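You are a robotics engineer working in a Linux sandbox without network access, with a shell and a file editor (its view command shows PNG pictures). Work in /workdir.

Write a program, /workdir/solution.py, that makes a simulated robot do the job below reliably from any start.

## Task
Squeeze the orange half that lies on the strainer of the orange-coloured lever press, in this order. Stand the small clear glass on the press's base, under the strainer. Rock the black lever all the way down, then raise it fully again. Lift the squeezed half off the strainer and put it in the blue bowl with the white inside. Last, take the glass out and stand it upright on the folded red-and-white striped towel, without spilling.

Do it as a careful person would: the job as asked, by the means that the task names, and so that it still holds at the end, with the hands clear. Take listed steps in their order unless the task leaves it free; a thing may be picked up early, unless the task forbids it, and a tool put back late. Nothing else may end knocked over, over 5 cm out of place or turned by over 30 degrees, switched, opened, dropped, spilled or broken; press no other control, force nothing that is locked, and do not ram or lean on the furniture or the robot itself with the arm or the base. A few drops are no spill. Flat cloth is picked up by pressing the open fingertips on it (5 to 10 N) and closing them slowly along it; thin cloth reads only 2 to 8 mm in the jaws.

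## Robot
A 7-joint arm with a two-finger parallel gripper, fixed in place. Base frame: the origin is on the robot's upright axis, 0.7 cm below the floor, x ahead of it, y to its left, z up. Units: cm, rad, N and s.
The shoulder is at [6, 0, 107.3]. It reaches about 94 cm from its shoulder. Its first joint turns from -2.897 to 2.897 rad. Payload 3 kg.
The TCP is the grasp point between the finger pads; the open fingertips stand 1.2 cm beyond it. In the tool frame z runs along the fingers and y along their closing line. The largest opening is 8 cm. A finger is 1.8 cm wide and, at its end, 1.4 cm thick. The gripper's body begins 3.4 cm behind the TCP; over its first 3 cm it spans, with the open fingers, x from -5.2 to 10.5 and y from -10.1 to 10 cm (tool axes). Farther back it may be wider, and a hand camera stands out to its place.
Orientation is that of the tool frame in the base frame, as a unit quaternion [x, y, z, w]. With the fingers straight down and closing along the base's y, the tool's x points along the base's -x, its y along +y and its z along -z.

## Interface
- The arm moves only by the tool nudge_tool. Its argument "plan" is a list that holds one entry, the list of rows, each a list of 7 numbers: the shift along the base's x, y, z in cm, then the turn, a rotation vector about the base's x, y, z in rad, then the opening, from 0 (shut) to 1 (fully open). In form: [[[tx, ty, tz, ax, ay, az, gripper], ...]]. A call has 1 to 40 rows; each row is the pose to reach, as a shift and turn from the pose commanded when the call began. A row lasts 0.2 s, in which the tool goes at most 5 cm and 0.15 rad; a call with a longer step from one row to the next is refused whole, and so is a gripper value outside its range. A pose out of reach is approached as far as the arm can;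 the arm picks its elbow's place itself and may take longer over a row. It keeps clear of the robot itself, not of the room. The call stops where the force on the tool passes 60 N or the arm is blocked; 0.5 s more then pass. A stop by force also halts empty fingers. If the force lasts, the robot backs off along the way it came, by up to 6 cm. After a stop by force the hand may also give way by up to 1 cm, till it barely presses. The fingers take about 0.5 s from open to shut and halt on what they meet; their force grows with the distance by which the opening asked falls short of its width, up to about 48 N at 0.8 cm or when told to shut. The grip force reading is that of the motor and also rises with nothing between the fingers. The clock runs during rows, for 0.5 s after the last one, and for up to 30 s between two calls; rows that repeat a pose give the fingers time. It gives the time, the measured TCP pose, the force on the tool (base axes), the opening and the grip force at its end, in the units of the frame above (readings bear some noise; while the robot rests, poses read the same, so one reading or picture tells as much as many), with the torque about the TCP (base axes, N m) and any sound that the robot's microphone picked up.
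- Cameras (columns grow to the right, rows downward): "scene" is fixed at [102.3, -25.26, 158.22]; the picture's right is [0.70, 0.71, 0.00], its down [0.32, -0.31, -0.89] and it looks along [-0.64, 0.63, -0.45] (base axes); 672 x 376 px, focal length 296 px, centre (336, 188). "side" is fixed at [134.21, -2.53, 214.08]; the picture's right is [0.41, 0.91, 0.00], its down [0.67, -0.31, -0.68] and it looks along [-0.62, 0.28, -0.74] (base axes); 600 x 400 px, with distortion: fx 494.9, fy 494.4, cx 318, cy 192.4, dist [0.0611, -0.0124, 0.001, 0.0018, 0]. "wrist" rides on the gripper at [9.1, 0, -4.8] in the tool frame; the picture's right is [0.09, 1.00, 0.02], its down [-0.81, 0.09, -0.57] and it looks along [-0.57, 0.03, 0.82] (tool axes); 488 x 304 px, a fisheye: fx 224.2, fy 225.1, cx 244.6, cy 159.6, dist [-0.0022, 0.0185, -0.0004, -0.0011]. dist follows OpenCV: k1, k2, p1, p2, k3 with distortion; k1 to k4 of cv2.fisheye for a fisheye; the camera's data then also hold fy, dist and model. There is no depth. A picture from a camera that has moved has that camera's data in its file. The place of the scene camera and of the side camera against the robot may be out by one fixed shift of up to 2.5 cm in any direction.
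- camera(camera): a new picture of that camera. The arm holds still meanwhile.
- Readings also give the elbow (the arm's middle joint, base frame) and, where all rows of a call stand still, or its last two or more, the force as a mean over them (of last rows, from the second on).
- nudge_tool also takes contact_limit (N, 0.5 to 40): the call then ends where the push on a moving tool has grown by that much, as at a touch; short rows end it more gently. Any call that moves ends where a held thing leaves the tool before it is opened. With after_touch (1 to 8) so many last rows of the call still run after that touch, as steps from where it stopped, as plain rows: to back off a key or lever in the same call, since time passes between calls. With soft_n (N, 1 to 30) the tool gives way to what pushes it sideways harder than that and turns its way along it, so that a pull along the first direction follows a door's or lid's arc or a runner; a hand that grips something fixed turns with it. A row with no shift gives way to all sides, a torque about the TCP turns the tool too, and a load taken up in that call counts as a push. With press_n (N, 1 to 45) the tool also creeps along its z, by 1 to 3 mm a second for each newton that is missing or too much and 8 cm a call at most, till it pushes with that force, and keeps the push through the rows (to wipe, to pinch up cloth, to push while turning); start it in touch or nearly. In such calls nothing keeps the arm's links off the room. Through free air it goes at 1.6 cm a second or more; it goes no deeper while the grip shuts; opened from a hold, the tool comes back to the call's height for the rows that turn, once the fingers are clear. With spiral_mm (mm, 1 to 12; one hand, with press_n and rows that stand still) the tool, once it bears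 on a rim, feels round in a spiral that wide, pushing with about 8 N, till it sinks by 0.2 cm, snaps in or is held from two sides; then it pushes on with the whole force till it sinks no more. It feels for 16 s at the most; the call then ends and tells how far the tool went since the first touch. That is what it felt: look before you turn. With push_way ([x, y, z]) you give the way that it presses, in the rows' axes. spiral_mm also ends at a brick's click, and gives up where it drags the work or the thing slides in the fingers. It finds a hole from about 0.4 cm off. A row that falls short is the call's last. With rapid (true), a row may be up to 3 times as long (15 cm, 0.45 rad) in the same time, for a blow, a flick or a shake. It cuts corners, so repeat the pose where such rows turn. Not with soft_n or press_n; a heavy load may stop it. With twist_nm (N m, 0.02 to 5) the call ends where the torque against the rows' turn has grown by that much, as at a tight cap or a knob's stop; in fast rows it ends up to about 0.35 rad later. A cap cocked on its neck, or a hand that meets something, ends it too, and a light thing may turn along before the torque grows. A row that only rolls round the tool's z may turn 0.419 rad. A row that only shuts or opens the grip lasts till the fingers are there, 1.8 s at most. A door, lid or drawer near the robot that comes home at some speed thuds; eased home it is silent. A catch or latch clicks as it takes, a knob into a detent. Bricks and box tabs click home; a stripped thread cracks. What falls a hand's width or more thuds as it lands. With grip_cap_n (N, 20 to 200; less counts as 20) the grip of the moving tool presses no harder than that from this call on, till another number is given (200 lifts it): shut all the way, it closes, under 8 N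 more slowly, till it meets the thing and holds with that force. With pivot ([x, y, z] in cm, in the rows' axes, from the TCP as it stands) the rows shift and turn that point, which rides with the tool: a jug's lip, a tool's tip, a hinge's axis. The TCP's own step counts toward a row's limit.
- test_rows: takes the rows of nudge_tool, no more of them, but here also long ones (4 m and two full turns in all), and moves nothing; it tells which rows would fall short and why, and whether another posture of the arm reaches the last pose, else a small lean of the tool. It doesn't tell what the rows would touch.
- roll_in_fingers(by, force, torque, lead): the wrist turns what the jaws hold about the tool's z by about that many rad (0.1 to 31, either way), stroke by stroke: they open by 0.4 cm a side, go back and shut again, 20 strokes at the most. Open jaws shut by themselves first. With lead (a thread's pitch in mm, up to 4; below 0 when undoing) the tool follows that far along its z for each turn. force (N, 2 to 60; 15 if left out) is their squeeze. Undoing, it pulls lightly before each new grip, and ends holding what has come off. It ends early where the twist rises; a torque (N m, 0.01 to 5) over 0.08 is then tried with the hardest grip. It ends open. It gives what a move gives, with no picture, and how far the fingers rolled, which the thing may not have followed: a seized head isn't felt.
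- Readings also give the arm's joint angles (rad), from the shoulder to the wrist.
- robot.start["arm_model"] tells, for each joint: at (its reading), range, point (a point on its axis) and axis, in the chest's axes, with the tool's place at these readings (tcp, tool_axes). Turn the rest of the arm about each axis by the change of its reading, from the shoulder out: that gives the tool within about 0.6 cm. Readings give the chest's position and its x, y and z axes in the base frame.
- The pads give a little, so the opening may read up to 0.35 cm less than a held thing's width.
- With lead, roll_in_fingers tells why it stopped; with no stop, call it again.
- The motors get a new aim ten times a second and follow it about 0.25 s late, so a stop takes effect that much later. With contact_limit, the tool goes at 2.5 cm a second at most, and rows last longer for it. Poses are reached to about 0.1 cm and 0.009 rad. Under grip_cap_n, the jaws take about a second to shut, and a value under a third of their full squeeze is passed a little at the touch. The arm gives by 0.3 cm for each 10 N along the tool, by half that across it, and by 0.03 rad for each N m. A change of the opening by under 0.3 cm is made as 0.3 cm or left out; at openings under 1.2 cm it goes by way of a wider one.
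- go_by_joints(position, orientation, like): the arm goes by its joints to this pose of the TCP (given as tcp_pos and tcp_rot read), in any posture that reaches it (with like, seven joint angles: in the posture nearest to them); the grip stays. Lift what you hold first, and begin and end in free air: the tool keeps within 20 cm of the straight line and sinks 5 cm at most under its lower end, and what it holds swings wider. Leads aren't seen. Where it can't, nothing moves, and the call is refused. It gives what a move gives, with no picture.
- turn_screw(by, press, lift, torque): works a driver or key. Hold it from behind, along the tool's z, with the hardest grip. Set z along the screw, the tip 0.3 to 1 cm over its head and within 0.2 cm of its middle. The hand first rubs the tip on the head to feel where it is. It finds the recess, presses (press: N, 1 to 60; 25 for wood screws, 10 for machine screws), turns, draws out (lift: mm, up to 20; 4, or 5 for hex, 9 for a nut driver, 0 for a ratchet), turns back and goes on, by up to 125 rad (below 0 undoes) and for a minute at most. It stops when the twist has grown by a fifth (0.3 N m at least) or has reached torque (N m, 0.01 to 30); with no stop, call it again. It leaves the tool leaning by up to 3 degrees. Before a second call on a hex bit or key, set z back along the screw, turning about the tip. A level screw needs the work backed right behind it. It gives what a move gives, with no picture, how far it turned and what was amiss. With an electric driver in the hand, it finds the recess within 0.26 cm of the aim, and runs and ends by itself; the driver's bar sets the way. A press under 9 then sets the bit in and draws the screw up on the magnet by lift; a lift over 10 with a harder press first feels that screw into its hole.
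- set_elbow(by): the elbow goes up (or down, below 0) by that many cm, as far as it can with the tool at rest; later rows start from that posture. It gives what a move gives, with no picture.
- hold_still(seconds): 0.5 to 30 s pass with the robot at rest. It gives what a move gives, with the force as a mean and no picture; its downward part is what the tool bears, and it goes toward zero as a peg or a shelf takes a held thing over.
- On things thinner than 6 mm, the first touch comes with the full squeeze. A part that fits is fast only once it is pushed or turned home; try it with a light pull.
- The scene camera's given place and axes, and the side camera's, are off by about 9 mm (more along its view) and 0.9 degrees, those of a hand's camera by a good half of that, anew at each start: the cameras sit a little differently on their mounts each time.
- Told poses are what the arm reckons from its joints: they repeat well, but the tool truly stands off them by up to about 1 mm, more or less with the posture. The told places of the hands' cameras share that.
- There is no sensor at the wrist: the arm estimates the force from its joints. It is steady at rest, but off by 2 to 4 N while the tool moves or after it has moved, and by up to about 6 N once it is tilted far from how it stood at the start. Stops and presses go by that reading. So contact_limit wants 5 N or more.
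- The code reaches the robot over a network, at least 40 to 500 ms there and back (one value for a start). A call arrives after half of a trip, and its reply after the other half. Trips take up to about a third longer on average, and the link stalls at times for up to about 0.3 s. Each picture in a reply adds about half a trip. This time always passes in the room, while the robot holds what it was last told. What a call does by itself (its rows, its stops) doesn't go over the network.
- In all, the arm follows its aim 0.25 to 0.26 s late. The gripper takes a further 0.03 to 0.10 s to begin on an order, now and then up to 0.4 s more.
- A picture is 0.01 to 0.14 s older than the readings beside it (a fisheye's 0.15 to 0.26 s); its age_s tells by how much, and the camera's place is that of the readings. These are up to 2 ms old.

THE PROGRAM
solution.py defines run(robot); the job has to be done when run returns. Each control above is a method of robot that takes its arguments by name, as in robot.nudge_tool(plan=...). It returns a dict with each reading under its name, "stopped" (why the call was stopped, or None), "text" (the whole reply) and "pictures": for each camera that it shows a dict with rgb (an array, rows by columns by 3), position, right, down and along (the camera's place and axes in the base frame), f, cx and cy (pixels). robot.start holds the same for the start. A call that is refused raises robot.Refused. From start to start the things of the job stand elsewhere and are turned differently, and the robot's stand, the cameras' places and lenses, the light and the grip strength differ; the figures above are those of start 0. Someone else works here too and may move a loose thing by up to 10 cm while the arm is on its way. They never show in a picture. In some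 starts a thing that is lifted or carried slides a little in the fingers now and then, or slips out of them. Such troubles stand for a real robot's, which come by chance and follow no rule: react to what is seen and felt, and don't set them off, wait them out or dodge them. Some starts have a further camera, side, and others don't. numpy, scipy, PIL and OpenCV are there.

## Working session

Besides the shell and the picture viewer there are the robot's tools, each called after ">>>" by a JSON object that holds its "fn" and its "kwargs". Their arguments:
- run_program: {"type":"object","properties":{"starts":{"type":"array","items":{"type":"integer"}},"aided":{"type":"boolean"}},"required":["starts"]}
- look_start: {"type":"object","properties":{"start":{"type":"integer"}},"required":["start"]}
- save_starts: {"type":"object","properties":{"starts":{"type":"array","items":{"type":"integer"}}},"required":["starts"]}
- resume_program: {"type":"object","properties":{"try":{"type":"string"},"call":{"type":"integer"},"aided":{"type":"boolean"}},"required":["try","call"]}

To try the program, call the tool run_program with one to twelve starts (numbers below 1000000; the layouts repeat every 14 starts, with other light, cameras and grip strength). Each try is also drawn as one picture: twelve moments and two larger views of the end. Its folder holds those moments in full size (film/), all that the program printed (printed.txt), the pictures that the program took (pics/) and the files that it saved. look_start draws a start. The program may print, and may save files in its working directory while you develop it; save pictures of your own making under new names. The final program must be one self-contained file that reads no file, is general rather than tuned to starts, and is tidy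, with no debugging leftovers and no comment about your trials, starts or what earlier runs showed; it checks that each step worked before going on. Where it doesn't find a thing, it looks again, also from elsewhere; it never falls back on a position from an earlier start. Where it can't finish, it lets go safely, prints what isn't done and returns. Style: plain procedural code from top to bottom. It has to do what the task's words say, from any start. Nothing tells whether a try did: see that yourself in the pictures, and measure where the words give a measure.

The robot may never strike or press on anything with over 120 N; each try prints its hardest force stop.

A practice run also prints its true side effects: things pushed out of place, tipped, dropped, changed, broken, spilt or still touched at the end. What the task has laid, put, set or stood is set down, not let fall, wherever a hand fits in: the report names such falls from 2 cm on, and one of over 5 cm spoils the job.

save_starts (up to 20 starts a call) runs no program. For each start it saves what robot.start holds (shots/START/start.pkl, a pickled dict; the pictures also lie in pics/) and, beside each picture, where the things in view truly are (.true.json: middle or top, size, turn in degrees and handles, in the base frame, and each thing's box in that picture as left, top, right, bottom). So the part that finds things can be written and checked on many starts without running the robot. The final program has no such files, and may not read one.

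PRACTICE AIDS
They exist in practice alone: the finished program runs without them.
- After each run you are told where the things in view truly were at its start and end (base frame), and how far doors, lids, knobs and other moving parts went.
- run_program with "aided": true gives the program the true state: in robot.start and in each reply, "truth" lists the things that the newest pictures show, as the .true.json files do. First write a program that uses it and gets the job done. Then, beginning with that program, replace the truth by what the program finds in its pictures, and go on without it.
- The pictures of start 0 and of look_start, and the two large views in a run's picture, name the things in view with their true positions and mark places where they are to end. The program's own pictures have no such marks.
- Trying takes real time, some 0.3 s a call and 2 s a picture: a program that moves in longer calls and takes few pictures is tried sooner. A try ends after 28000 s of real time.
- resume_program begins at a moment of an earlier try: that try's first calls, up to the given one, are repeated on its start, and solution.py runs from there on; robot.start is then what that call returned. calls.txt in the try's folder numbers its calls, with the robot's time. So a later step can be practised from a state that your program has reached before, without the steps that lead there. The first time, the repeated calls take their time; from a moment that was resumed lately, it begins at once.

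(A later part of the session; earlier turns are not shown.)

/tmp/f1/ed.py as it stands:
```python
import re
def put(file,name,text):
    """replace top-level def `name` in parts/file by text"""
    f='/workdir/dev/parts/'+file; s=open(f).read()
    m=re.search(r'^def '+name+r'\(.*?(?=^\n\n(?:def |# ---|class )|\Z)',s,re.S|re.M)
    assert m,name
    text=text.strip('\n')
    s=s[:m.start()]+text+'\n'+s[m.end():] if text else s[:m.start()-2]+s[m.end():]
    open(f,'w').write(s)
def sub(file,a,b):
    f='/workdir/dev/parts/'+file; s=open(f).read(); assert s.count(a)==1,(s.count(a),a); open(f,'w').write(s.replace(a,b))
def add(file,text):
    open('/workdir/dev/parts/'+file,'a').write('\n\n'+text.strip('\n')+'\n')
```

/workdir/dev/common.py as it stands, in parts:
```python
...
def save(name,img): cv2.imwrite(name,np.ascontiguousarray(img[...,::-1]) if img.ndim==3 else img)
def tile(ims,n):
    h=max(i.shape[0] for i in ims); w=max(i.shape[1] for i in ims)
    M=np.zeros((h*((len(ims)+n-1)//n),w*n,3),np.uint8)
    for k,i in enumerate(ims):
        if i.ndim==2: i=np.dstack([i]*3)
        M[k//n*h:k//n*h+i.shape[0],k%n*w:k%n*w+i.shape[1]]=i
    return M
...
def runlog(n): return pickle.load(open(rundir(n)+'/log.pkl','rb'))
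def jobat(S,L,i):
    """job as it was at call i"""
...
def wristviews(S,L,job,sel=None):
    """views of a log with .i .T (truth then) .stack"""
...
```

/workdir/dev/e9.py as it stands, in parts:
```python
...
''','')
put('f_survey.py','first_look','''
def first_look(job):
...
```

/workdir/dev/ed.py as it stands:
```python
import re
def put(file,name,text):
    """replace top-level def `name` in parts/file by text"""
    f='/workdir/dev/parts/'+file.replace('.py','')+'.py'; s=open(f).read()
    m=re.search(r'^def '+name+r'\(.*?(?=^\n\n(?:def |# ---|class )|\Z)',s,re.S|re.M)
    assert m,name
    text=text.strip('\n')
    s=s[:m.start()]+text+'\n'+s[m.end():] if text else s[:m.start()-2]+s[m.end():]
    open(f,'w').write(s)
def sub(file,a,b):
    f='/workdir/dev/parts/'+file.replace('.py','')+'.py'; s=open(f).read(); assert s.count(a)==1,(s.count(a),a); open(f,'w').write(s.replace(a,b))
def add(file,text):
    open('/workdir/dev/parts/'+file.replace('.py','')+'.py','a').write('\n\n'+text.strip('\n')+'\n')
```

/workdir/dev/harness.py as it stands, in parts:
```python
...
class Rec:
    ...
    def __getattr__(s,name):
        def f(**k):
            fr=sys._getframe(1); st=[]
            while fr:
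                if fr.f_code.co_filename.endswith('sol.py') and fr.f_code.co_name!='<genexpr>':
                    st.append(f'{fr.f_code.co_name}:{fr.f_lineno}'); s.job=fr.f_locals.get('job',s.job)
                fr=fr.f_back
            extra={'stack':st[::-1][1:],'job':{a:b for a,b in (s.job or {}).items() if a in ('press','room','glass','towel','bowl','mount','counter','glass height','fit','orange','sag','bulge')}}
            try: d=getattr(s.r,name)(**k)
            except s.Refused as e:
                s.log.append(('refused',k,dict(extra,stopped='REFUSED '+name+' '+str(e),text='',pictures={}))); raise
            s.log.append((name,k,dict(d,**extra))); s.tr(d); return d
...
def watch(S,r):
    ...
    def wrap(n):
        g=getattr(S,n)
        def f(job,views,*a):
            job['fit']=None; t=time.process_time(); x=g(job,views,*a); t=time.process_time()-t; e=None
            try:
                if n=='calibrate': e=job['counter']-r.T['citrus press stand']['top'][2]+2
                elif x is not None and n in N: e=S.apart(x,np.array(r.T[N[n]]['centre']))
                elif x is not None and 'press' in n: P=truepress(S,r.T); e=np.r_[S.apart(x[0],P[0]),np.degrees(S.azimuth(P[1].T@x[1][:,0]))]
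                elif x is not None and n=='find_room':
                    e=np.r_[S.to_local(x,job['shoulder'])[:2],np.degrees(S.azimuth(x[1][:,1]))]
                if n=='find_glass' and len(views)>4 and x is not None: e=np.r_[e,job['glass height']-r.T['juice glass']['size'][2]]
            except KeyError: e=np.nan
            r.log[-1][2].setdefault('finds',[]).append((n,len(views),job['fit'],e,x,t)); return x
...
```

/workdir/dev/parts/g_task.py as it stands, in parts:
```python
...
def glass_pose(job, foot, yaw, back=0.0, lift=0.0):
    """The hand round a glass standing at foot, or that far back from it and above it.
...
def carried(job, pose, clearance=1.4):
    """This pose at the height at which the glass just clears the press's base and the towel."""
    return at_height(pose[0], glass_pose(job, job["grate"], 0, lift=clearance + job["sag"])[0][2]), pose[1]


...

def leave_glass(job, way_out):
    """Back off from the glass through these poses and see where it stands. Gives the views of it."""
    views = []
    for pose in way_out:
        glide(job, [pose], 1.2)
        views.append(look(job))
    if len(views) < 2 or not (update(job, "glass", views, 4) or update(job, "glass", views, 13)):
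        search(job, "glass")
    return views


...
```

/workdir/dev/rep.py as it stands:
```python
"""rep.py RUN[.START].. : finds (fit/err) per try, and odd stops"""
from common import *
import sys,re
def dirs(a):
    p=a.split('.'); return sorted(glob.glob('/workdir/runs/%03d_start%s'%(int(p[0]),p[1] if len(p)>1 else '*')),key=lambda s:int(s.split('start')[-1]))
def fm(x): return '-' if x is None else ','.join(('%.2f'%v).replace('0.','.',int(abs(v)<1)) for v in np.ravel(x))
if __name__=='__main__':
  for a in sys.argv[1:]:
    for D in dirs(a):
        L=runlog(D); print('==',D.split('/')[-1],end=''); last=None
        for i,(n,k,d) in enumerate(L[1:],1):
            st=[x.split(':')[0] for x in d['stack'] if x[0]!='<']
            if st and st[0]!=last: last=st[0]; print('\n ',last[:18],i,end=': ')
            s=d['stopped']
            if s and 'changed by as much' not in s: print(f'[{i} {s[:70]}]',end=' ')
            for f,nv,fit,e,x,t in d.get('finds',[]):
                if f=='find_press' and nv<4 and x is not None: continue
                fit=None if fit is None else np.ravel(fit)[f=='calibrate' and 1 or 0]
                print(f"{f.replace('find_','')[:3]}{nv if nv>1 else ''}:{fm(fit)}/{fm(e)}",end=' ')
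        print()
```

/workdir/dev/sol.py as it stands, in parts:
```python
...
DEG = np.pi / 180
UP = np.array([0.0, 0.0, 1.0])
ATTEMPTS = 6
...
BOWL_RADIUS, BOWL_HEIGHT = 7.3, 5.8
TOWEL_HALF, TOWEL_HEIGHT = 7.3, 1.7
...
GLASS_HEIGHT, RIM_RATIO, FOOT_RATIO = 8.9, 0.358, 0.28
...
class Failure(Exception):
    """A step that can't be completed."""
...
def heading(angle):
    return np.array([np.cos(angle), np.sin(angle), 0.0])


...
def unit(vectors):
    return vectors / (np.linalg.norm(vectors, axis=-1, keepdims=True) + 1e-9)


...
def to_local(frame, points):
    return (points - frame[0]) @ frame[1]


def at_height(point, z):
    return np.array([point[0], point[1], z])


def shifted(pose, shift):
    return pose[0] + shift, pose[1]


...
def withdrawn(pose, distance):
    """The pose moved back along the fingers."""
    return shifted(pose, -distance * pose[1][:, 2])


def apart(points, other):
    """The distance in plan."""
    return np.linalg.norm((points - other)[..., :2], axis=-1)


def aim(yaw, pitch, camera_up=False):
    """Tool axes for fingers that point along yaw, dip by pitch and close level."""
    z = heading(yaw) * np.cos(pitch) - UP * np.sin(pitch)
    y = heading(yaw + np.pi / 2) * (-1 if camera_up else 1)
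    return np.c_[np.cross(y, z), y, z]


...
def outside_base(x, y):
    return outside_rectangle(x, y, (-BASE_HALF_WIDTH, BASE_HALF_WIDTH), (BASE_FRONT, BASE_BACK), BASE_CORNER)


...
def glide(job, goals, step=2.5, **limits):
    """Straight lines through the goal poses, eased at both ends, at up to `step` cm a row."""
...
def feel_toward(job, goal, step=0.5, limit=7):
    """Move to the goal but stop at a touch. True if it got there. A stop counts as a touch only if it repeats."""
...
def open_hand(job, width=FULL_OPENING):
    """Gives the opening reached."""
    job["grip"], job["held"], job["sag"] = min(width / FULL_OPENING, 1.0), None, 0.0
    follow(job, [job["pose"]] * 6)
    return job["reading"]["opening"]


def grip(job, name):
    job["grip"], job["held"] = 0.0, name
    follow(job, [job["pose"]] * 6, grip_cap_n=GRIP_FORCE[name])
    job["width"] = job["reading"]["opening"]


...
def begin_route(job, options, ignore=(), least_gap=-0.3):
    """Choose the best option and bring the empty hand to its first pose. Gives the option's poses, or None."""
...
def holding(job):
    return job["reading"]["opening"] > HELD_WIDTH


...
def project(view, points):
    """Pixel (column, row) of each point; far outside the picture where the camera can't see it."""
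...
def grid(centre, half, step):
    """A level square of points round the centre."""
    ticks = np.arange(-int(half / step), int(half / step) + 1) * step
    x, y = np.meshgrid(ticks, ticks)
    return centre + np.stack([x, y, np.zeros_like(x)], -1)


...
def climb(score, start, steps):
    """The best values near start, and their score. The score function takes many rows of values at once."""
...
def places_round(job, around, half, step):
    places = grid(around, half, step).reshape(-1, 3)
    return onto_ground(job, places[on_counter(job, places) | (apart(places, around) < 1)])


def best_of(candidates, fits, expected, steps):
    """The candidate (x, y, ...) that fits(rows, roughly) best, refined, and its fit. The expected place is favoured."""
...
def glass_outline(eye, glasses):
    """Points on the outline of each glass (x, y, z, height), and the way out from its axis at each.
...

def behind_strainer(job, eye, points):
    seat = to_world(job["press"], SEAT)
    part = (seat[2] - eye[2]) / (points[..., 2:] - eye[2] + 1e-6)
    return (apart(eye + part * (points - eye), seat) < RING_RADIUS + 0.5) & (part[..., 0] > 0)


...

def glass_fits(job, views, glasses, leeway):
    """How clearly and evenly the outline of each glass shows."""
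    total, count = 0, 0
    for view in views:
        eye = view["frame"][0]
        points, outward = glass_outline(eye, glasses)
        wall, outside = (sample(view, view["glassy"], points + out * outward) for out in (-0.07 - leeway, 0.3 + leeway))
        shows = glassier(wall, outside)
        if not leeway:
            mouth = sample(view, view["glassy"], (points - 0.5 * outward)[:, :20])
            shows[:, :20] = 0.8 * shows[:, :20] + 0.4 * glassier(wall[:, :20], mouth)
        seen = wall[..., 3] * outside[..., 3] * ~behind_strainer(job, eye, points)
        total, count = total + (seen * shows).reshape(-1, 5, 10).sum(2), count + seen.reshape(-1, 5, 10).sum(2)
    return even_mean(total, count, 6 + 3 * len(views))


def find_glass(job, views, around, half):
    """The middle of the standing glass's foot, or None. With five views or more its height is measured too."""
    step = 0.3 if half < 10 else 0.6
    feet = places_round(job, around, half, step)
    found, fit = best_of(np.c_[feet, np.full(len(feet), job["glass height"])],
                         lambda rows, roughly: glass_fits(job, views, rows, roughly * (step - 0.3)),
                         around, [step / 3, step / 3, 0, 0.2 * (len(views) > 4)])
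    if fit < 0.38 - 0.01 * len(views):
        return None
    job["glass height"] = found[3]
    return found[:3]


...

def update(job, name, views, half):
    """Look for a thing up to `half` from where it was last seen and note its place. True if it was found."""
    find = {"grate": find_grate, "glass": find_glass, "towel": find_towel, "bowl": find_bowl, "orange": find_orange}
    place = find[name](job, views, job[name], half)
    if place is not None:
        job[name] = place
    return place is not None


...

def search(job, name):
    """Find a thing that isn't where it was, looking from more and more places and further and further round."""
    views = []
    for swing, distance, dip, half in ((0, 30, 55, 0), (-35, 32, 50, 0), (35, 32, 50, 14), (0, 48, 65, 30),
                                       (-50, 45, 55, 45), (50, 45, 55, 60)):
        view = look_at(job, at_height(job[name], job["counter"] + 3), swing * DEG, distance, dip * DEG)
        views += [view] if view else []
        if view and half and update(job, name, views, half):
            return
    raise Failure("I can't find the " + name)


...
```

View /workdir/dev/z.png

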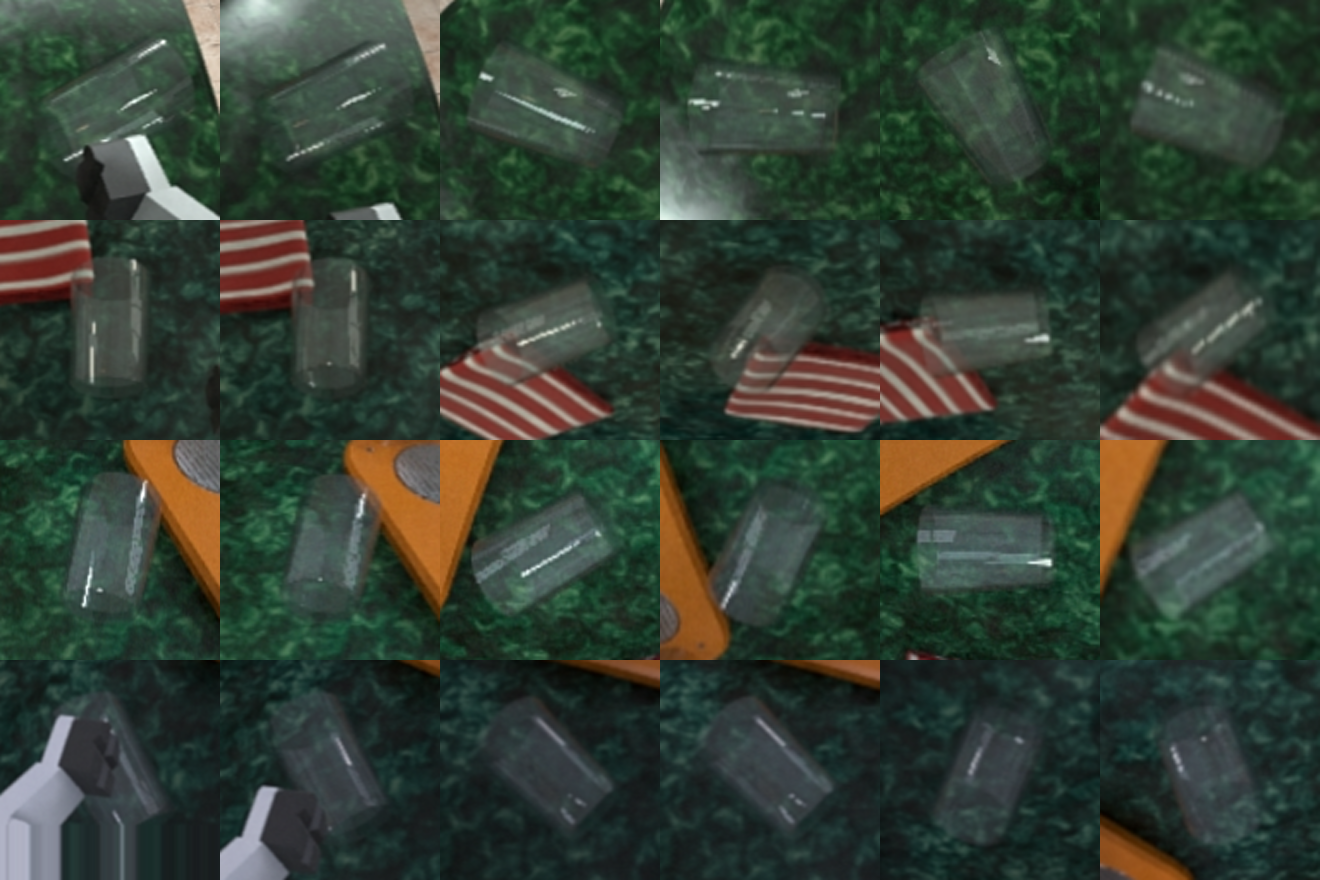

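```bash
cd /workdir/dev && python3 - <<'E'
from ed import *
sub('e_find','''def behind_strainer(job, eye, points):''','''def toppled_outline(eye, glasses):
    """The same for lying glasses (x, y, z under the middle, height, yaw of the mouth): rim, foot and flanks."""
    tall, yaw = glasses[:, 3, None, None], glasses[:, 4:]
    axis = unit(np.stack([np.cos(yaw), np.sin(yaw), np.full_like(yaw, RIM_RATIO - FOOT_RATIO)], -1))
    level = np.r_[np.ones(10), np.zeros(10), np.tile(np.linspace(0.05, 0.95, 15), 2)][:, None]
    angle = np.r_[np.tile(np.linspace(40, 140, 10), 2), np.repeat([0, 180], 15)][:, None] * DEG
    centres = glasses[:, None, :3] + tall * ((RIM_RATIO + FOOT_RATIO) / 2 * UP + (level - 0.5) * axis)
    toward, end = unit(eye - centres), np.sign(level - 0.5) * np.sin(angle)
    side = unit(np.cross(axis, toward))
    radial = np.cos(angle) * side + end * np.sign((toward * axis).sum(2, keepdims=True)) * np.cross(axis, side)
    outward = np.where(np.abs(end) > 0.5, np.sign(end) * np.cross(toward, side), radial)
    return centres + tall * (FOOT_RATIO + (RIM_RATIO - FOOT_RATIO) * level) * radial, outward


def behind_strainer(job, eye, points):''')
sub('e_find','def glass_fits(job, views, glasses, leeway):','def glass_fits(job, views, outline, glasses, leeway):')
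sub('e_find','points, outward = glass_outline(eye, glasses)','points, outward = outline(eye, glasses)')
sub('e_find','glass_fits(job, views, rows, roughly * (step - 0.3))','glass_fits(job, views, glass_outline, rows, roughly * (step - 0.3))')
sub('e_find','''def find_glass(job, views, around, half):''','''def best_toppled(job, views, around):
    """The lying glass that fits best round a point, and its fit."""
    def fits(rows, roughly):
        return glass_fits(job, views, toppled_outline, rows, 0.4 if roughly else 0.1)

    places = places_round(job, around, 7, 0.7)
    glasses = np.array([[*place, job["glass height"], yaw] for place in places for yaw in np.arange(0, 360, 12) * DEG])
    return best_of(glasses, fits, job["shoulder"], [0.2, 0.2, 0, 0, 3 * DEG])


def find_glass(job, views, around, half):''')
E
./build.sh; cat > t61.py <<'E'
from common import *
import sol as S, time, sys
from sol import *
def standing(job,views,around,half):
    step = 0.3 if half < 10 else 0.6
    feet = places_round(job, around, half, step)
    return best_of(np.c_[feet, np.full(len(feet), job["glass height"])],lambda rows, roughly: glass_fits(job, views, glass_outline, rows, roughly * (step - 0.3)),around, [step / 3, step / 3, 0, 0])
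if __name__=='__main__':
  ims=[]
  for r in ('38.14','38.16','38.19','38.31'):
    L=runlog(r); job=jobat(S,L,len(L)-3); V=[v for v in wristviews(S,L,job) if v['T']['juice glass']['tilt']>60]
    Sv=[v for v in V if 'search' in v['stack']]
    for tag,vs in (('leave',V[:3]),('s3',Sv[:3]),('s4',Sv[:4]),('s6',Sv[:6])):
        J=L[vs[0]['i']][2]['job']; job['glass height']=J['glass height']; c=np.array(vs[-1]['T']['juice glass']['centre'])
        a,fa=standing(job,vs,J['glass'],14); t=time.time(); b,fb=best_toppled(job,vs,a[:3]); t=time.time()-t
        b2,f2=climb(lambda rows: glass_fits(job,vs,toppled_outline,rows,.1),b+[0,0,0,0,np.pi],[0.2, 0.2, 0, 0, 3 * DEG])
        print(r,tag,'stand %.2f at %.1f'%(fa,apart(a[:3],c)),'lying %.2f at %.2f yaw %.0f'%(fb,apart(b[:3],c),b[4]/DEG%360),'flip %.2f'%f2,'%.1fs'%t)
        if tag=='s3':
          for v in vs:
            p=S.project(v,c); h=int(8*224/np.linalg.norm(c-v['frame'][0]))
            im=cv2.resize(cv2.getRectSubPix(v['rgb'].astype(np.uint8),(2*h,2*h),tuple(map(float,p))),(300,300),interpolation=cv2.INTER_CUBIC)
            P,O=toppled_outline(v['frame'][0],b[None])
            for k,(q,q2) in enumerate(zip(project(v,P[0]),project(v,P[0]+.4*O[0]))):
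                cv2.line(im,tuple(((q-p)*150/h+150).astype(int).tolist()),tuple(((q2-p)*150/h+150).astype(int).tolist()),(255,255,0) if k<10 else (255,0,255),1)
            ims.append(im)
  save('z.png',tile(ims,6))
E
export OMP_NUM_THREADS=1 OPENBLAS_NUM_THREADS=1; python t61.py
```

```text
38.14 leave stand 0.20 at 1.7 lying 0.52 at 0.94 yaw 132 flip 0.52 1.4s
38.14 s3 stand 0.24 at 2.1 lying 0.74 at 0.14 yaw 295 flip 0.62 1.3s
38.14 s4 stand 0.21 at 2.2 lying 0.76 at 0.07 yaw 298 flip 0.64 2.4s
38.14 s6 stand 0.18 at 2.1 lying 0.78 at 0.10 yaw 297 flip 0.65 2.8s
38.16 leave stand 0.32 at 1.3 lying 0.78 at 0.06 yaw 283 flip 0.49 1.2s
38.16 s3 stand 0.33 at 1.7 lying 0.71 at 0.08 yaw 286 flip 0.46 1.3s
38.16 s4 stand 0.31 at 1.7 lying 0.72 at 0.10 yaw 285 flip 0.54 1.9s
38.16 s6 stand 0.27 at 1.7 lying 0.71 at 0.17 yaw 280 flip 0.50 3.2s
38.19 leave stand 0.32 at 2.0 lying 0.78 at 0.34 yaw 278 flip 0.62 1.6s
38.19 s3 stand 0.23 at 2.0 lying 0.76 at 0.12 yaw 279 flip 0.63 1.2s
38.19 s4 stand 0.21 at 2.0 lying 0.76 at 0.22 yaw 279 flip 0.64 1.7s
38.19 s6 stand 0.21 at 1.9 lying 0.77 at 0.22 yaw 280 flip 0.64 2.4s
38.31 leave stand 0.39 at 1.1 lying 0.59 at 1.16 yaw 213 flip 0.56 1.7s
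38.31 s3 stand 0.38 at 0.6 lying 0.73 at 0.13 yaw 35 flip 0.65 1.9s
38.31 s4 stand 0.41 at 0.6 lying 0.74 at 0.13 yaw 35 flip 0.68 2.2s
38.31 s6 stand 0.40 at 0.6 lying 0.75 at 0.13 yaw 35 flip 0.67 3.2s
```

View /workdir/dev/z.png

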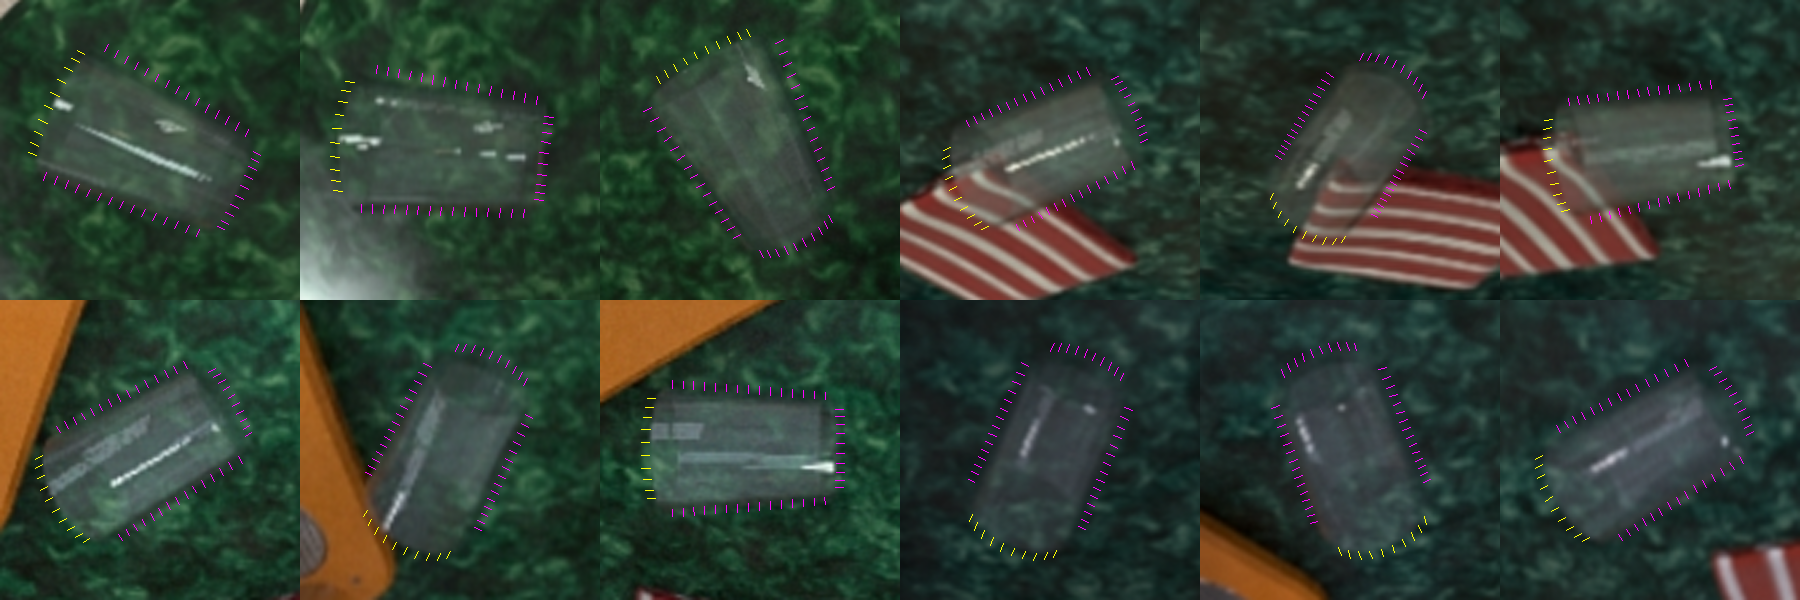

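```bash
cd /workdir/dev; cat > t62.py <<'E'
from t61 import *
from rep import dirs
import itertools
for a in sys.argv[1:]:
  for D in dirs(a):
    L=runlog(D); job=jobat(S,L,len(L)-3)
    if 'towel' not in job: continue
    V=wristviews(S,L,job,lambda i,st:'leave_glass' in st or ('search' in st and 'rock_lever' in st)); o=[]
    groups=[]
    for v in V:
        key='search' in v['stack']
        if groups and groups[-1][0]==key and v['i']-groups[-1][1][-1]['i']<=(7 if key else 2) and len(groups[-1][1])<3: groups[-1][1].append(v)
        else: groups.append((key,[v]))
    for key,vs in groups:
        T=vs[-1]['T']['juice glass']
        if len(vs)<2 or T['tilt']>30: continue
        J=L[vs[0]['i']][2]['job']; job.update({k:J[k] for k in ('glass height','towel','press')}); c=np.array(T['centre'])
        x,fa=standing(job,vs,at_height(c,job['counter']),4); b,fb=best_toppled(job,vs,x[:3])
        o.append('%s%d%s %.2f/%.2f'%('S' if key else 'l',len(vs),'g' if apart(c,job['press'][0])<3 else 't' if apart(c,job['towel'])<6 else 'c',fa,fb)+('!' if fb>fa else ''))
    print(D[-11:],*o,flush=True)
E
export OMP_NUM_THREADS=1 OPENBLAS_NUM_THREADS=1; (python t62.py 17 18 21 38 > o1.txt &  python t62.py 22 24 25 29 > o2.txt; wait); cat o1.txt o2.txt | tr ' ' '\n' | paste -sd' ' | python3 -c "
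import sys,re,numpy as np
s=sys.stdin.read()
from collections import defaultdict
G=defaultdict(list)
for k,a,b in re.findall(r'([Sl]\d[gtc]) (-?[\d.]+)/(-?[\d.]+)',s): G[k].append((float(a),float(b)))
for k,v in sorted(G.items()):
    v=np.array(v); print(k,len(v),'stand min/med',v[:,0].min(),np.median(v[:,0]),'lying med/max',np.median(v[:,1]),v[:,1].max(),'worst diffs',np.sort(v[:,1]-v[:,0])[-3:].round(2))
"
```

```text
S2t 1 stand min/med 0.4 0.4 lying med/max 0.51 0.51 worst diffs [0.11]
S3c 3 stand min/med 0.75 0.75 lying med/max 0.37 0.47 worst diffs [-0.5  -0.38 -0.28]
S3g 10 stand min/med 0.5 0.54 lying med/max 0.4 0.45 worst diffs [-0.13 -0.12 -0.12]
S3t 1 stand min/med 0.44 0.44 lying med/max 0.39 0.39 worst diffs [-0.05]
l2c 1 stand min/med 0.71 0.71 lying med/max 0.5 0.5 worst diffs [-0.21]
l3c 19 stand min/med 0.43 0.66 lying med/max 0.42 0.56 worst diffs [-0.06 -0.02 -0.01]
l3g 69 stand min/med 0.41 0.66 lying med/max 0.51 0.59 worst diffs [-0.07 -0.07  0.08]
l3t 65 stand min/med 0.58 0.71 lying med/max 0.51 0.6 worst diffs [-0.08 -0.04 -0.03]
```

```bash
cd /workdir/dev && python3 - <<'E'
from ed import *
put('e_find','best_toppled','''
def best_toppled(job, views, around):
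    """The lying glass that fits best round a point, and its fit."""
    glasses = [[*place, job["glass height"], yaw]
               for place in places_round(job, around, 7, 0.7) for yaw in np.arange(0, 360, 12) * DEG]
    return best_of(np.array(glasses),
                   lambda rows, roughly: glass_fits(job, views, toppled_outline, rows, 0.05 + 0.35 * roughly),
                   None, [0.2, 0.2, 0, 0, 3 * DEG])
''')
E
sed -n '/^def best_of/,/^def glass_outline/p' parts/e_find.py | head -5; cat > t63.py <<'E'
from t61 import *
for r in ('38.14','38.16','38.19','38.31'):
    L=runlog(r); job=jobat(S,L,len(L)-3); V=[v for v in wristviews(S,L,job,lambda i,st:'search' in st)]
    for k in range(0,len(V)-2,3):
        vs=V[k:k+3]; c=np.array(vs[-1]['T']['juice glass']['centre']); o=[]
        a,fa=standing(job,vs,at_height(c,job['counter']),14)
        G=np.array([[*p,job['glass height'],y] for p in places_round(job,a[:3],5,.7) for y in np.arange(0,180,12)*DEG])
        b=G[np.argmax(glass_fits(job,vs,toppled_outline,G,.4))]
        for lw in (.001,.05,.1):
            f=[climb(lambda rows: glass_fits(job,vs,toppled_outline,rows,lw),b+[0,0,0,0,t],[0.2, 0.2, 0, 0, 3 * DEG]) for t in (0,np.pi)]
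            f.sort(key=lambda x:-x[1]); o.append('%.2f/%.2f y%.0f e%.2f |'%(f[0][1],f[1][1],f[0][0][4]/DEG%360,apart(f[0][0][:3],c)))
        print(r,'%.2f'%fa,*o)
E
export OMP_NUM_THREADS=1 OPENBLAS_NUM_THREADS=1; python t63.py
```

```text
def best_of(candidates, fits, expected, steps):
    """The candidate (x, y, ...) that fits(rows, roughly) best, refined, and its fit. The expected place is favoured."""
    def score(rows, roughly=False):
        return fits(rows, roughly) + 0.1 * ramp(apart(rows[:, :3], expected), 1.5, 0.7)

38.14 0.25 0.66/0.53 y298 e0.11 | 0.71/0.59 y298 e0.11 | 0.74/0.63 y298 e0.07 |
38.14 0.22 0.68/0.55 y298 e0.15 | 0.74/0.61 y298 e0.15 | 0.78/0.65 y298 e0.11 |
38.16 0.35 0.67/0.46 y283 e0.16 | 0.70/0.51 y283 e0.10 | 0.71/0.55 y286 e0.05 |
38.16 0.24 0.54/0.42 y283 e0.81 | 0.65/0.46 y283 e0.14 | 0.69/0.47 y283 e0.14 |
38.19 0.27 0.71/0.52 y280 e0.11 | 0.74/0.58 y280 e0.11 | 0.76/0.63 y278 e0.15 |
38.19 0.28 0.63/0.48 y280 e0.15 | 0.70/0.55 y280 e0.21 | 0.75/0.61 y279 e0.25 |
38.31 0.38 0.67/0.57 y35 e0.11 | 0.71/0.61 y36 e0.14 | 0.73/0.66 y36 e0.14 |
38.31 0.41 0.67/0.55 y35 e0.14 | 0.71/0.60 y35 e0.14 | 0.73/0.66 y34 e0.14 |
38.31 0.39 0.67/0.53 y34 e0.16 | 0.70/0.60 y35 e0.14 | 0.73/0.65 y35 e0.14 |
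38.31 0.40 0.69/0.53 y35 e0.11 | 0.73/0.58 y35 e0.14 | 0.75/0.64 y35 e0.11 |
38.31 0.39 0.67/0.52 y34 e0.11 | 0.71/0.61 y34 e0.11 | 0.73/0.66 y34 e0.11 |
```

```bash
cd /workdir/dev && python3 - <<'E'
from ed import *
put('e_find','best_toppled','''
def best_toppled(job, views, around):
    """The lying glass that fits best round a point, and its fit. The taper tells which end is the mouth."""
    def fits(rows, leeway=0.05):
        return glass_fits(job, views, toppled_outline, rows, leeway)

    glasses = np.array([[*place, job["glass height"], yaw]
                        for place in places_round(job, around, 7, 0.7) for yaw in np.arange(0, 180, 12) * DEG])
    rough = glasses[np.argmax(fits(glasses, 0.4))]
    return max((climb(fits, rough + [0, 0, 0, 0, flip], [0.2, 0.2, 0, 0, 3 * DEG]) for flip in (0, np.pi)),
               key=lambda result: result[1])
''')
put('e_find','find_glass','''
def find_glass(job, views, around, half, may_lie=False):
    """The point under the glass's middle, or None. With five views or more its height is measured too.

    If it may lie, the views must be from several sides; the yaw of its mouth is noted, or None if it stands.
    """
    step = 0.3 if half < 10 else 0.6
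    feet = places_round(job, around, half, step)
    found, fit = best_of(np.c_[feet, np.full(len(feet), job["glass height"])],
                         lambda rows, roughly: glass_fits(job, views, glass_outline, rows, roughly * (step - 0.3)),
                         around, [step / 3, step / 3, 0, 0.2 * (len(views) > 4)])
    if may_lie:
        lying, lying_fit = best_toppled(job, views, found[:3])
        if lying_fit > max(0.48, fit + 0.12):
            job["mouth"] = lying[4]
            return lying[:3]
    if fit < 0.38 - 0.01 * len(views):
        return None
    job["glass height"], job["mouth"] = found[3], None
    return found[:3]
''')
sub('e_find','def update(job, name, views, half):','def update(job, name, views, half, **hints):')
sub('e_find','find[name](job, views, job[name], half)','find[name](job, views, job[name], half, **hints)')
sub('f_survey','def search(job, name):','def search(job, name, **hints):')
sub('f_survey','if view and half and update(job, name, views, half):','if view and half and update(job, name, views, half, **hints):')
s=open('parts/g_task.py').read(); assert s.count('search(job, "glass")')==2
open('parts/g_task.py','w').write(s.replace('search(job, "glass")','recover_glass(job)'))
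sub('g_task','''def leave_glass(job, way_out):''','''def free_spot(job, near):
    """The nearest spot of bare counter with room to stand the glass."""
    spots = grid(at_height(near, job["counter"]), 20, 1).reshape(-1, 3)
    x, y, _ = to_local(job["press"], spots).T
    room = np.min([outside_base(x, y), to_local(job["room"], spots)[:, 1], apart(spots, job["bowl"]) - BOWL_RADIUS,
                   apart(spots, job["towel"]) - 1.2 * TOWEL_HALF], 0)
    return spots[np.argmin(apart(spots, near) + 10 * np.maximum(4.5 - room, 0))]


def stand_glass_up(job):
    """Take the lying glass near its mouth, swing it upright about the closing line and set it down on a free spot."""
    spot, middle, options = free_spot(job, job["glass"]), job["glass height"] / 2, []
    hold = glass_pose(job, 0, 0)[0]
    point = job["glass"] + (hold[2] - middle) * heading(job["mouth"]) + ((RIM_RATIO + FOOT_RATIO) * middle - hold[0]) * UP
    for pitch, swing, camera_up in itertools.product(np.arange(10, 61, 10) * DEG, (0, -0.7, 0.7), (False, True)):
        yaw = job["mouth"] + swing
        taken = point, aim(job["mouth"], pitch + np.arctan2(1, RIM_RATIO - FOOT_RATIO), camera_up)
        stood = glass_pose(job, spot, yaw)[0], aim(yaw, pitch, camera_up)
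        options.append((abs(swing), [withdrawn(taken, 10), taken, carried(job, taken), carried(job, stood),
                                     shifted(stood, -UP), withdrawn(stood, 9)]))
    route = begin_route(job, options, ignore=("glass",))
    if route is None:
        raise Failure("I can't stand the glass up")
    if feel_toward(job, route[1]):
        grip(job, "glass")
    upright = job["held"] and holding(job) and glide(job, route[2:4], 1) and holding(job)
    if upright:
        feel_toward(job, route[4], 0.15, 6)
    open_hand(job)
    glide(job, [route[5] if upright else withdrawn(job["pose"], 8)], 1.2)


def recover_glass(job):
    """Search for the glass, and stand it up if it has toppled."""
    for _ in range(ATTEMPTS):
        search(job, "glass", may_lie=True)
        if job["mouth"] is None:
            return
        print("The glass has toppled; whatever it held is spilt.")
        stand_glass_up(job)
    raise Failure("the glass won't stand")


def leave_glass(job, way_out):''')
s=open('harness.py').read()
s=s.replace("def f(job,views,*a):","def f(job,views,*a,**kw):").replace("x=g(job,views,*a);","x=g(job,views,*a,**kw);").replace("'sag','bulge')","'sag','bulge','mouth')")
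open('harness.py','w').write(s)
E
./build.sh; awk 'length>120{print FILENAME": "FNR": "length}' sol.py; cat fake.py
```

```text
sol.py: 1078: 122
"""kinematic dry run of the whole program with true perception; python3 fake.py mode seeds.."""
from why import *
import sys,io,contextlib,time
ROOMS=pickle.load(open('rooms.pkl','rb'))
class Txt:
    def __init__(s,t): s.t=t
    def __str__(s): return s.t
class Fake:
    class Refused(Exception): pass
    def __init__(s,n,mode):
        s.rng=np.random.default_rng(n); d,T=load(n%56); s.start=d; s.mode=mode; s.calls=0; s.notes=[]
        s.press=truepress(S,T); s.counter=s.press[0][2]-2; u,v,a=np.array(ROOMS[n%14])+s.rng.normal(0,[1.5,1,1]); R=s.press[1]@S.turn_z(-np.radians(a)); s.room=(s.press[0]-R@[u,v,2],R)
        g=lambda k:np.array([*T[k]['centre'][:2],s.counter])
        s.at={'glass':g('juice glass'),'towel':g('folded tea towel'),'bowl':g('cereal bowl'),'orange':S.to_world(s.press,S.SEAT)}; s.H=T['juice glass']['size'][2]
        s.job=jobat(S,[(0,0,d)],0); s.q=s.job['posture']; s.open=8.; s.held=None; s.grips=0; s.fired=False
        if mode in s.at and mode!='orange': s.move(mode)
        if mode=='new': s.synth()
    def synth(s):
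        U=s.rng.uniform; sh=S.at_height(s.job['shoulder'],s.counter)
        while True:
            R=S.turn_z(np.radians(U(-60,90)-90)); rob=np.array([U(-100,-32),U(-44,-17),0]); s.room=(sh-R@rob,R); W=lambda u,v,z=0:S.to_world(s.room,[U(*u),U(*v),z])
            s.press=W((-61,-31),(22,39),2),R@S.turn_z(np.radians(U(-19,19)))
            s.at={'glass':W((-92,-44),(3,34)),'towel':W((-92,-60),(20,52)),'bowl':W((-39,-10),(6,40)),'orange':S.to_world(s.press,S.SEAT)}
            d=[S.apart(p,sh) for p in (s.press[0],s.at['glass'],s.at['towel'],s.at['bowl'])]; rel=np.degrees(S.azimuth(s.press[1].T@(s.press[0]-sh)))-90
            if 47<d[0]<84 and 30<d[1]<82 and d[2]<89 and 40<d[3]<90 and abs(rel)<50 and all(s.free(n,s.at[n]) for n in ('glass','towel','bowl')): break
        f=lambda p:S.to_local(s.room,p)[:2].round().astype(int)
        s.notes.append(['rob',f(sh),round(np.degrees(S.azimuth(R[:,1]))),'press',f(s.press[0]),round(rel),'g',f(s.at['glass']),'t',f(s.at['towel']),'b',f(s.at['bowl']),[round(x) for x in d]])
        s.notes[-1]=Txt(' '.join(map(str,s.notes[-1])))
    def free(s,name,p,onbase=False):
        r={'glass':3.5,'towel':9,'bowl':7.5,'orange':3.6}; u,v,_=S.to_local(s.room,p); x,y,_=S.to_local(s.press,p)
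        if u>-r[name]-3 or v<r[name]+1 or v>61-r[name]: return False
        if onbase: return S.outside_base(x,y)<-1.5 and np.hypot(x,y-7.8)>7
        return S.outside_base(x,y)>r[name] and all(S.apart(p,s.at[o])>r[name]+r[o] for o in ('glass','towel','bowl') if o!=name)
    def move(s,name,onbase=False):
        for _ in range(200):
            p=s.at[name]+s.rng.uniform(5,10)*S.heading(s.rng.uniform(0,7))
            if s.free(name,p,onbase): s.at[name]=p; s.notes.append(S.to_local(s.press,p)[:2].round()); return
    def reply(s,stopped=None):
        p,R=S.tool_poses(s.job,s.q[None]); s.calls+=1; s.p,s.R=p[0],R[0]
        if s.held in s.at: s.at[s.held]=s.p+(s.R@s.off if s.held=='glass' else -2.2*S.UP)
        return {'tcp_pos':p[0],'tcp_rot':Rotation.from_matrix(R[0]).as_quat(),'joint angles':s.q,'opening':s.open,'stopped':stopped,'ft_force':[0,0,0],'text':''}
    def hold_still(s,**k): return s.reply()
    def go_by_joints(s,position,orientation,like): s.q=np.array(like); return s.reply()
    def nudge_tool(s,plan,**k):
        s.reply(); s.calls-=1; p0,R0=s.p,s.R
        for row in plan[0]:
            assert len(plan[0])<=40
            p=p0+row[:3]; R=Rotation.from_rotvec(row[3:6]).as_matrix()@R0
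            if s.held=='lever': p[2]=max(p[2],s.press[0][2]+19.6)
            if s.held=='glass' and (p+R@s.off)[2]<s.ground(p+R@s.off)-.05 and 'contact_limit' in k: return s.reply('touch')
            q,m=S.reach(s.job,s.q[None],p[None],R[None],4); s.q=q[0]
            if m[0]>.02: s.notes.append('SHORT'); return s.reply('short')
        s.reply(); s.calls-=1
        if row[6]==0 and not s.held:
            s.open=0
            if S.apart(s.p,s.at['glass'])<1.5 and s.p[2]<s.at['glass'][2]+s.H: s.held='glass'; s.open=6.3; s.off=(s.at['glass']-s.p)@s.R; s.grips+=1
            elif np.linalg.norm(s.p-s.at['orange']-2*S.UP)<2: s.held='orange'; s.open=6.2
            elif s.p[2]>s.counter+35: s.held='lever'; s.open=2.6
        elif row[6]>0:
            if s.held in s.at and (s.held=='glass' or S.apart(s.p,s.press[0])>5): s.at[s.held][2]=s.ground(s.at[s.held])
            s.held=None; s.open=8*row[6]
        if not s.fired:
            if s.mode=='base' and s.grips==1 and S.apart(s.at['orange'],s.at['bowl'])<4 and S.apart(s.p,s.at['glass'])<8: s.fired=True; s.move('glass',True)
            if s.mode=='orange' and s.held=='orange' and S.apart(s.p,s.press[0])>9:
                for _ in range(500):
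                    p=S.at_height(s.p+s.rng.uniform()*(s.at['bowl']-s.p)+s.rng.normal(0,3,3),s.counter)
                    if s.free('orange',p) or (s.free('orange',p,True) and S.apart(p,s.press[0])>7.5): break
                p[2]=s.ground(p); s.at['orange']=p; s.held=None; s.open=0; s.fired=True; s.notes.append(S.to_local(s.press,p)[:2].round()); return s.reply('lost')
        return s.reply()
    def ground(s,p):
        x,y,_=S.to_local(s.press,p); return s.counter+(2 if S.outside_base(x,y)<0 else 1.7 if S.apart(p,s.at['towel'])<8 else 0)
def patch(r):
    def first(job): job.update(press=r.press,room=r.room,counter=r.counter); return True
    def thing(n):
        def f(job,views,around,half,*a):
            if n=='glass': job['glass height']=r.H
            return r.at[n].copy() if np.abs(r.at[n]-around)[:2].max()<=half else None
        return f
    S.first_look=first; S.look=lambda *a:{'a':1}; S.find_press=lambda *a:r.press; S.find_room=lambda *a:r.room; S.calibrate=lambda *a:True; S.fit_press=lambda *a:r.press
    for n in r.at: setattr(S,'find_'+n,thing(n))
    for n in ('over_stripes','shows_orange'): setattr(S,n,lambda *a:True)
BR,OR=S.begin_route,S.onward_route
def dry(n,mode,verbose=False):
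    r=Fake(n,mode); patch(r); out=io.StringIO(); t=time.process_time(); last=[]
    def br(job,options,ignore=(),*a,**k):
        x=BR(job,options,ignore,*a,**k)
        if x is None:
            if sys._getframe(1).f_code.co_name=='look_at': r.notes.append('nolook')
            else: last[:]=[dict(job),options,ignore,False]
        return x
    def o(job,options):
        last[:]=[dict(job),options,('glass' if job['held']=='glass' else 'bowl',),True]; return OR(job,options)
    S.begin_route,S.onward_route=br,o
    with contextlib.redirect_stdout(out): S.run(r)
    ok=out.getvalue().strip().endswith('Done.')
    if not ok or verbose or any(isinstance(x,str) for x in r.notes): print(mode,n,'L',n%14,out.getvalue().split('. Not')[0].strip(),out.getvalue().count(','),*r.notes[:5],r.calls,'cpu',round(time.process_time()-t),flush=True)
    if not ok and last: why(*last,top=1)
    return ok
if __name__=='__main__':
    a,b=int(sys.argv[2]),int(sys.argv[3])
    for m in sys.argv[1].split(','): print(m,sum(dry(n,m,b-a==1) for n in range(a,b)),'of',b-a,flush=True)
```

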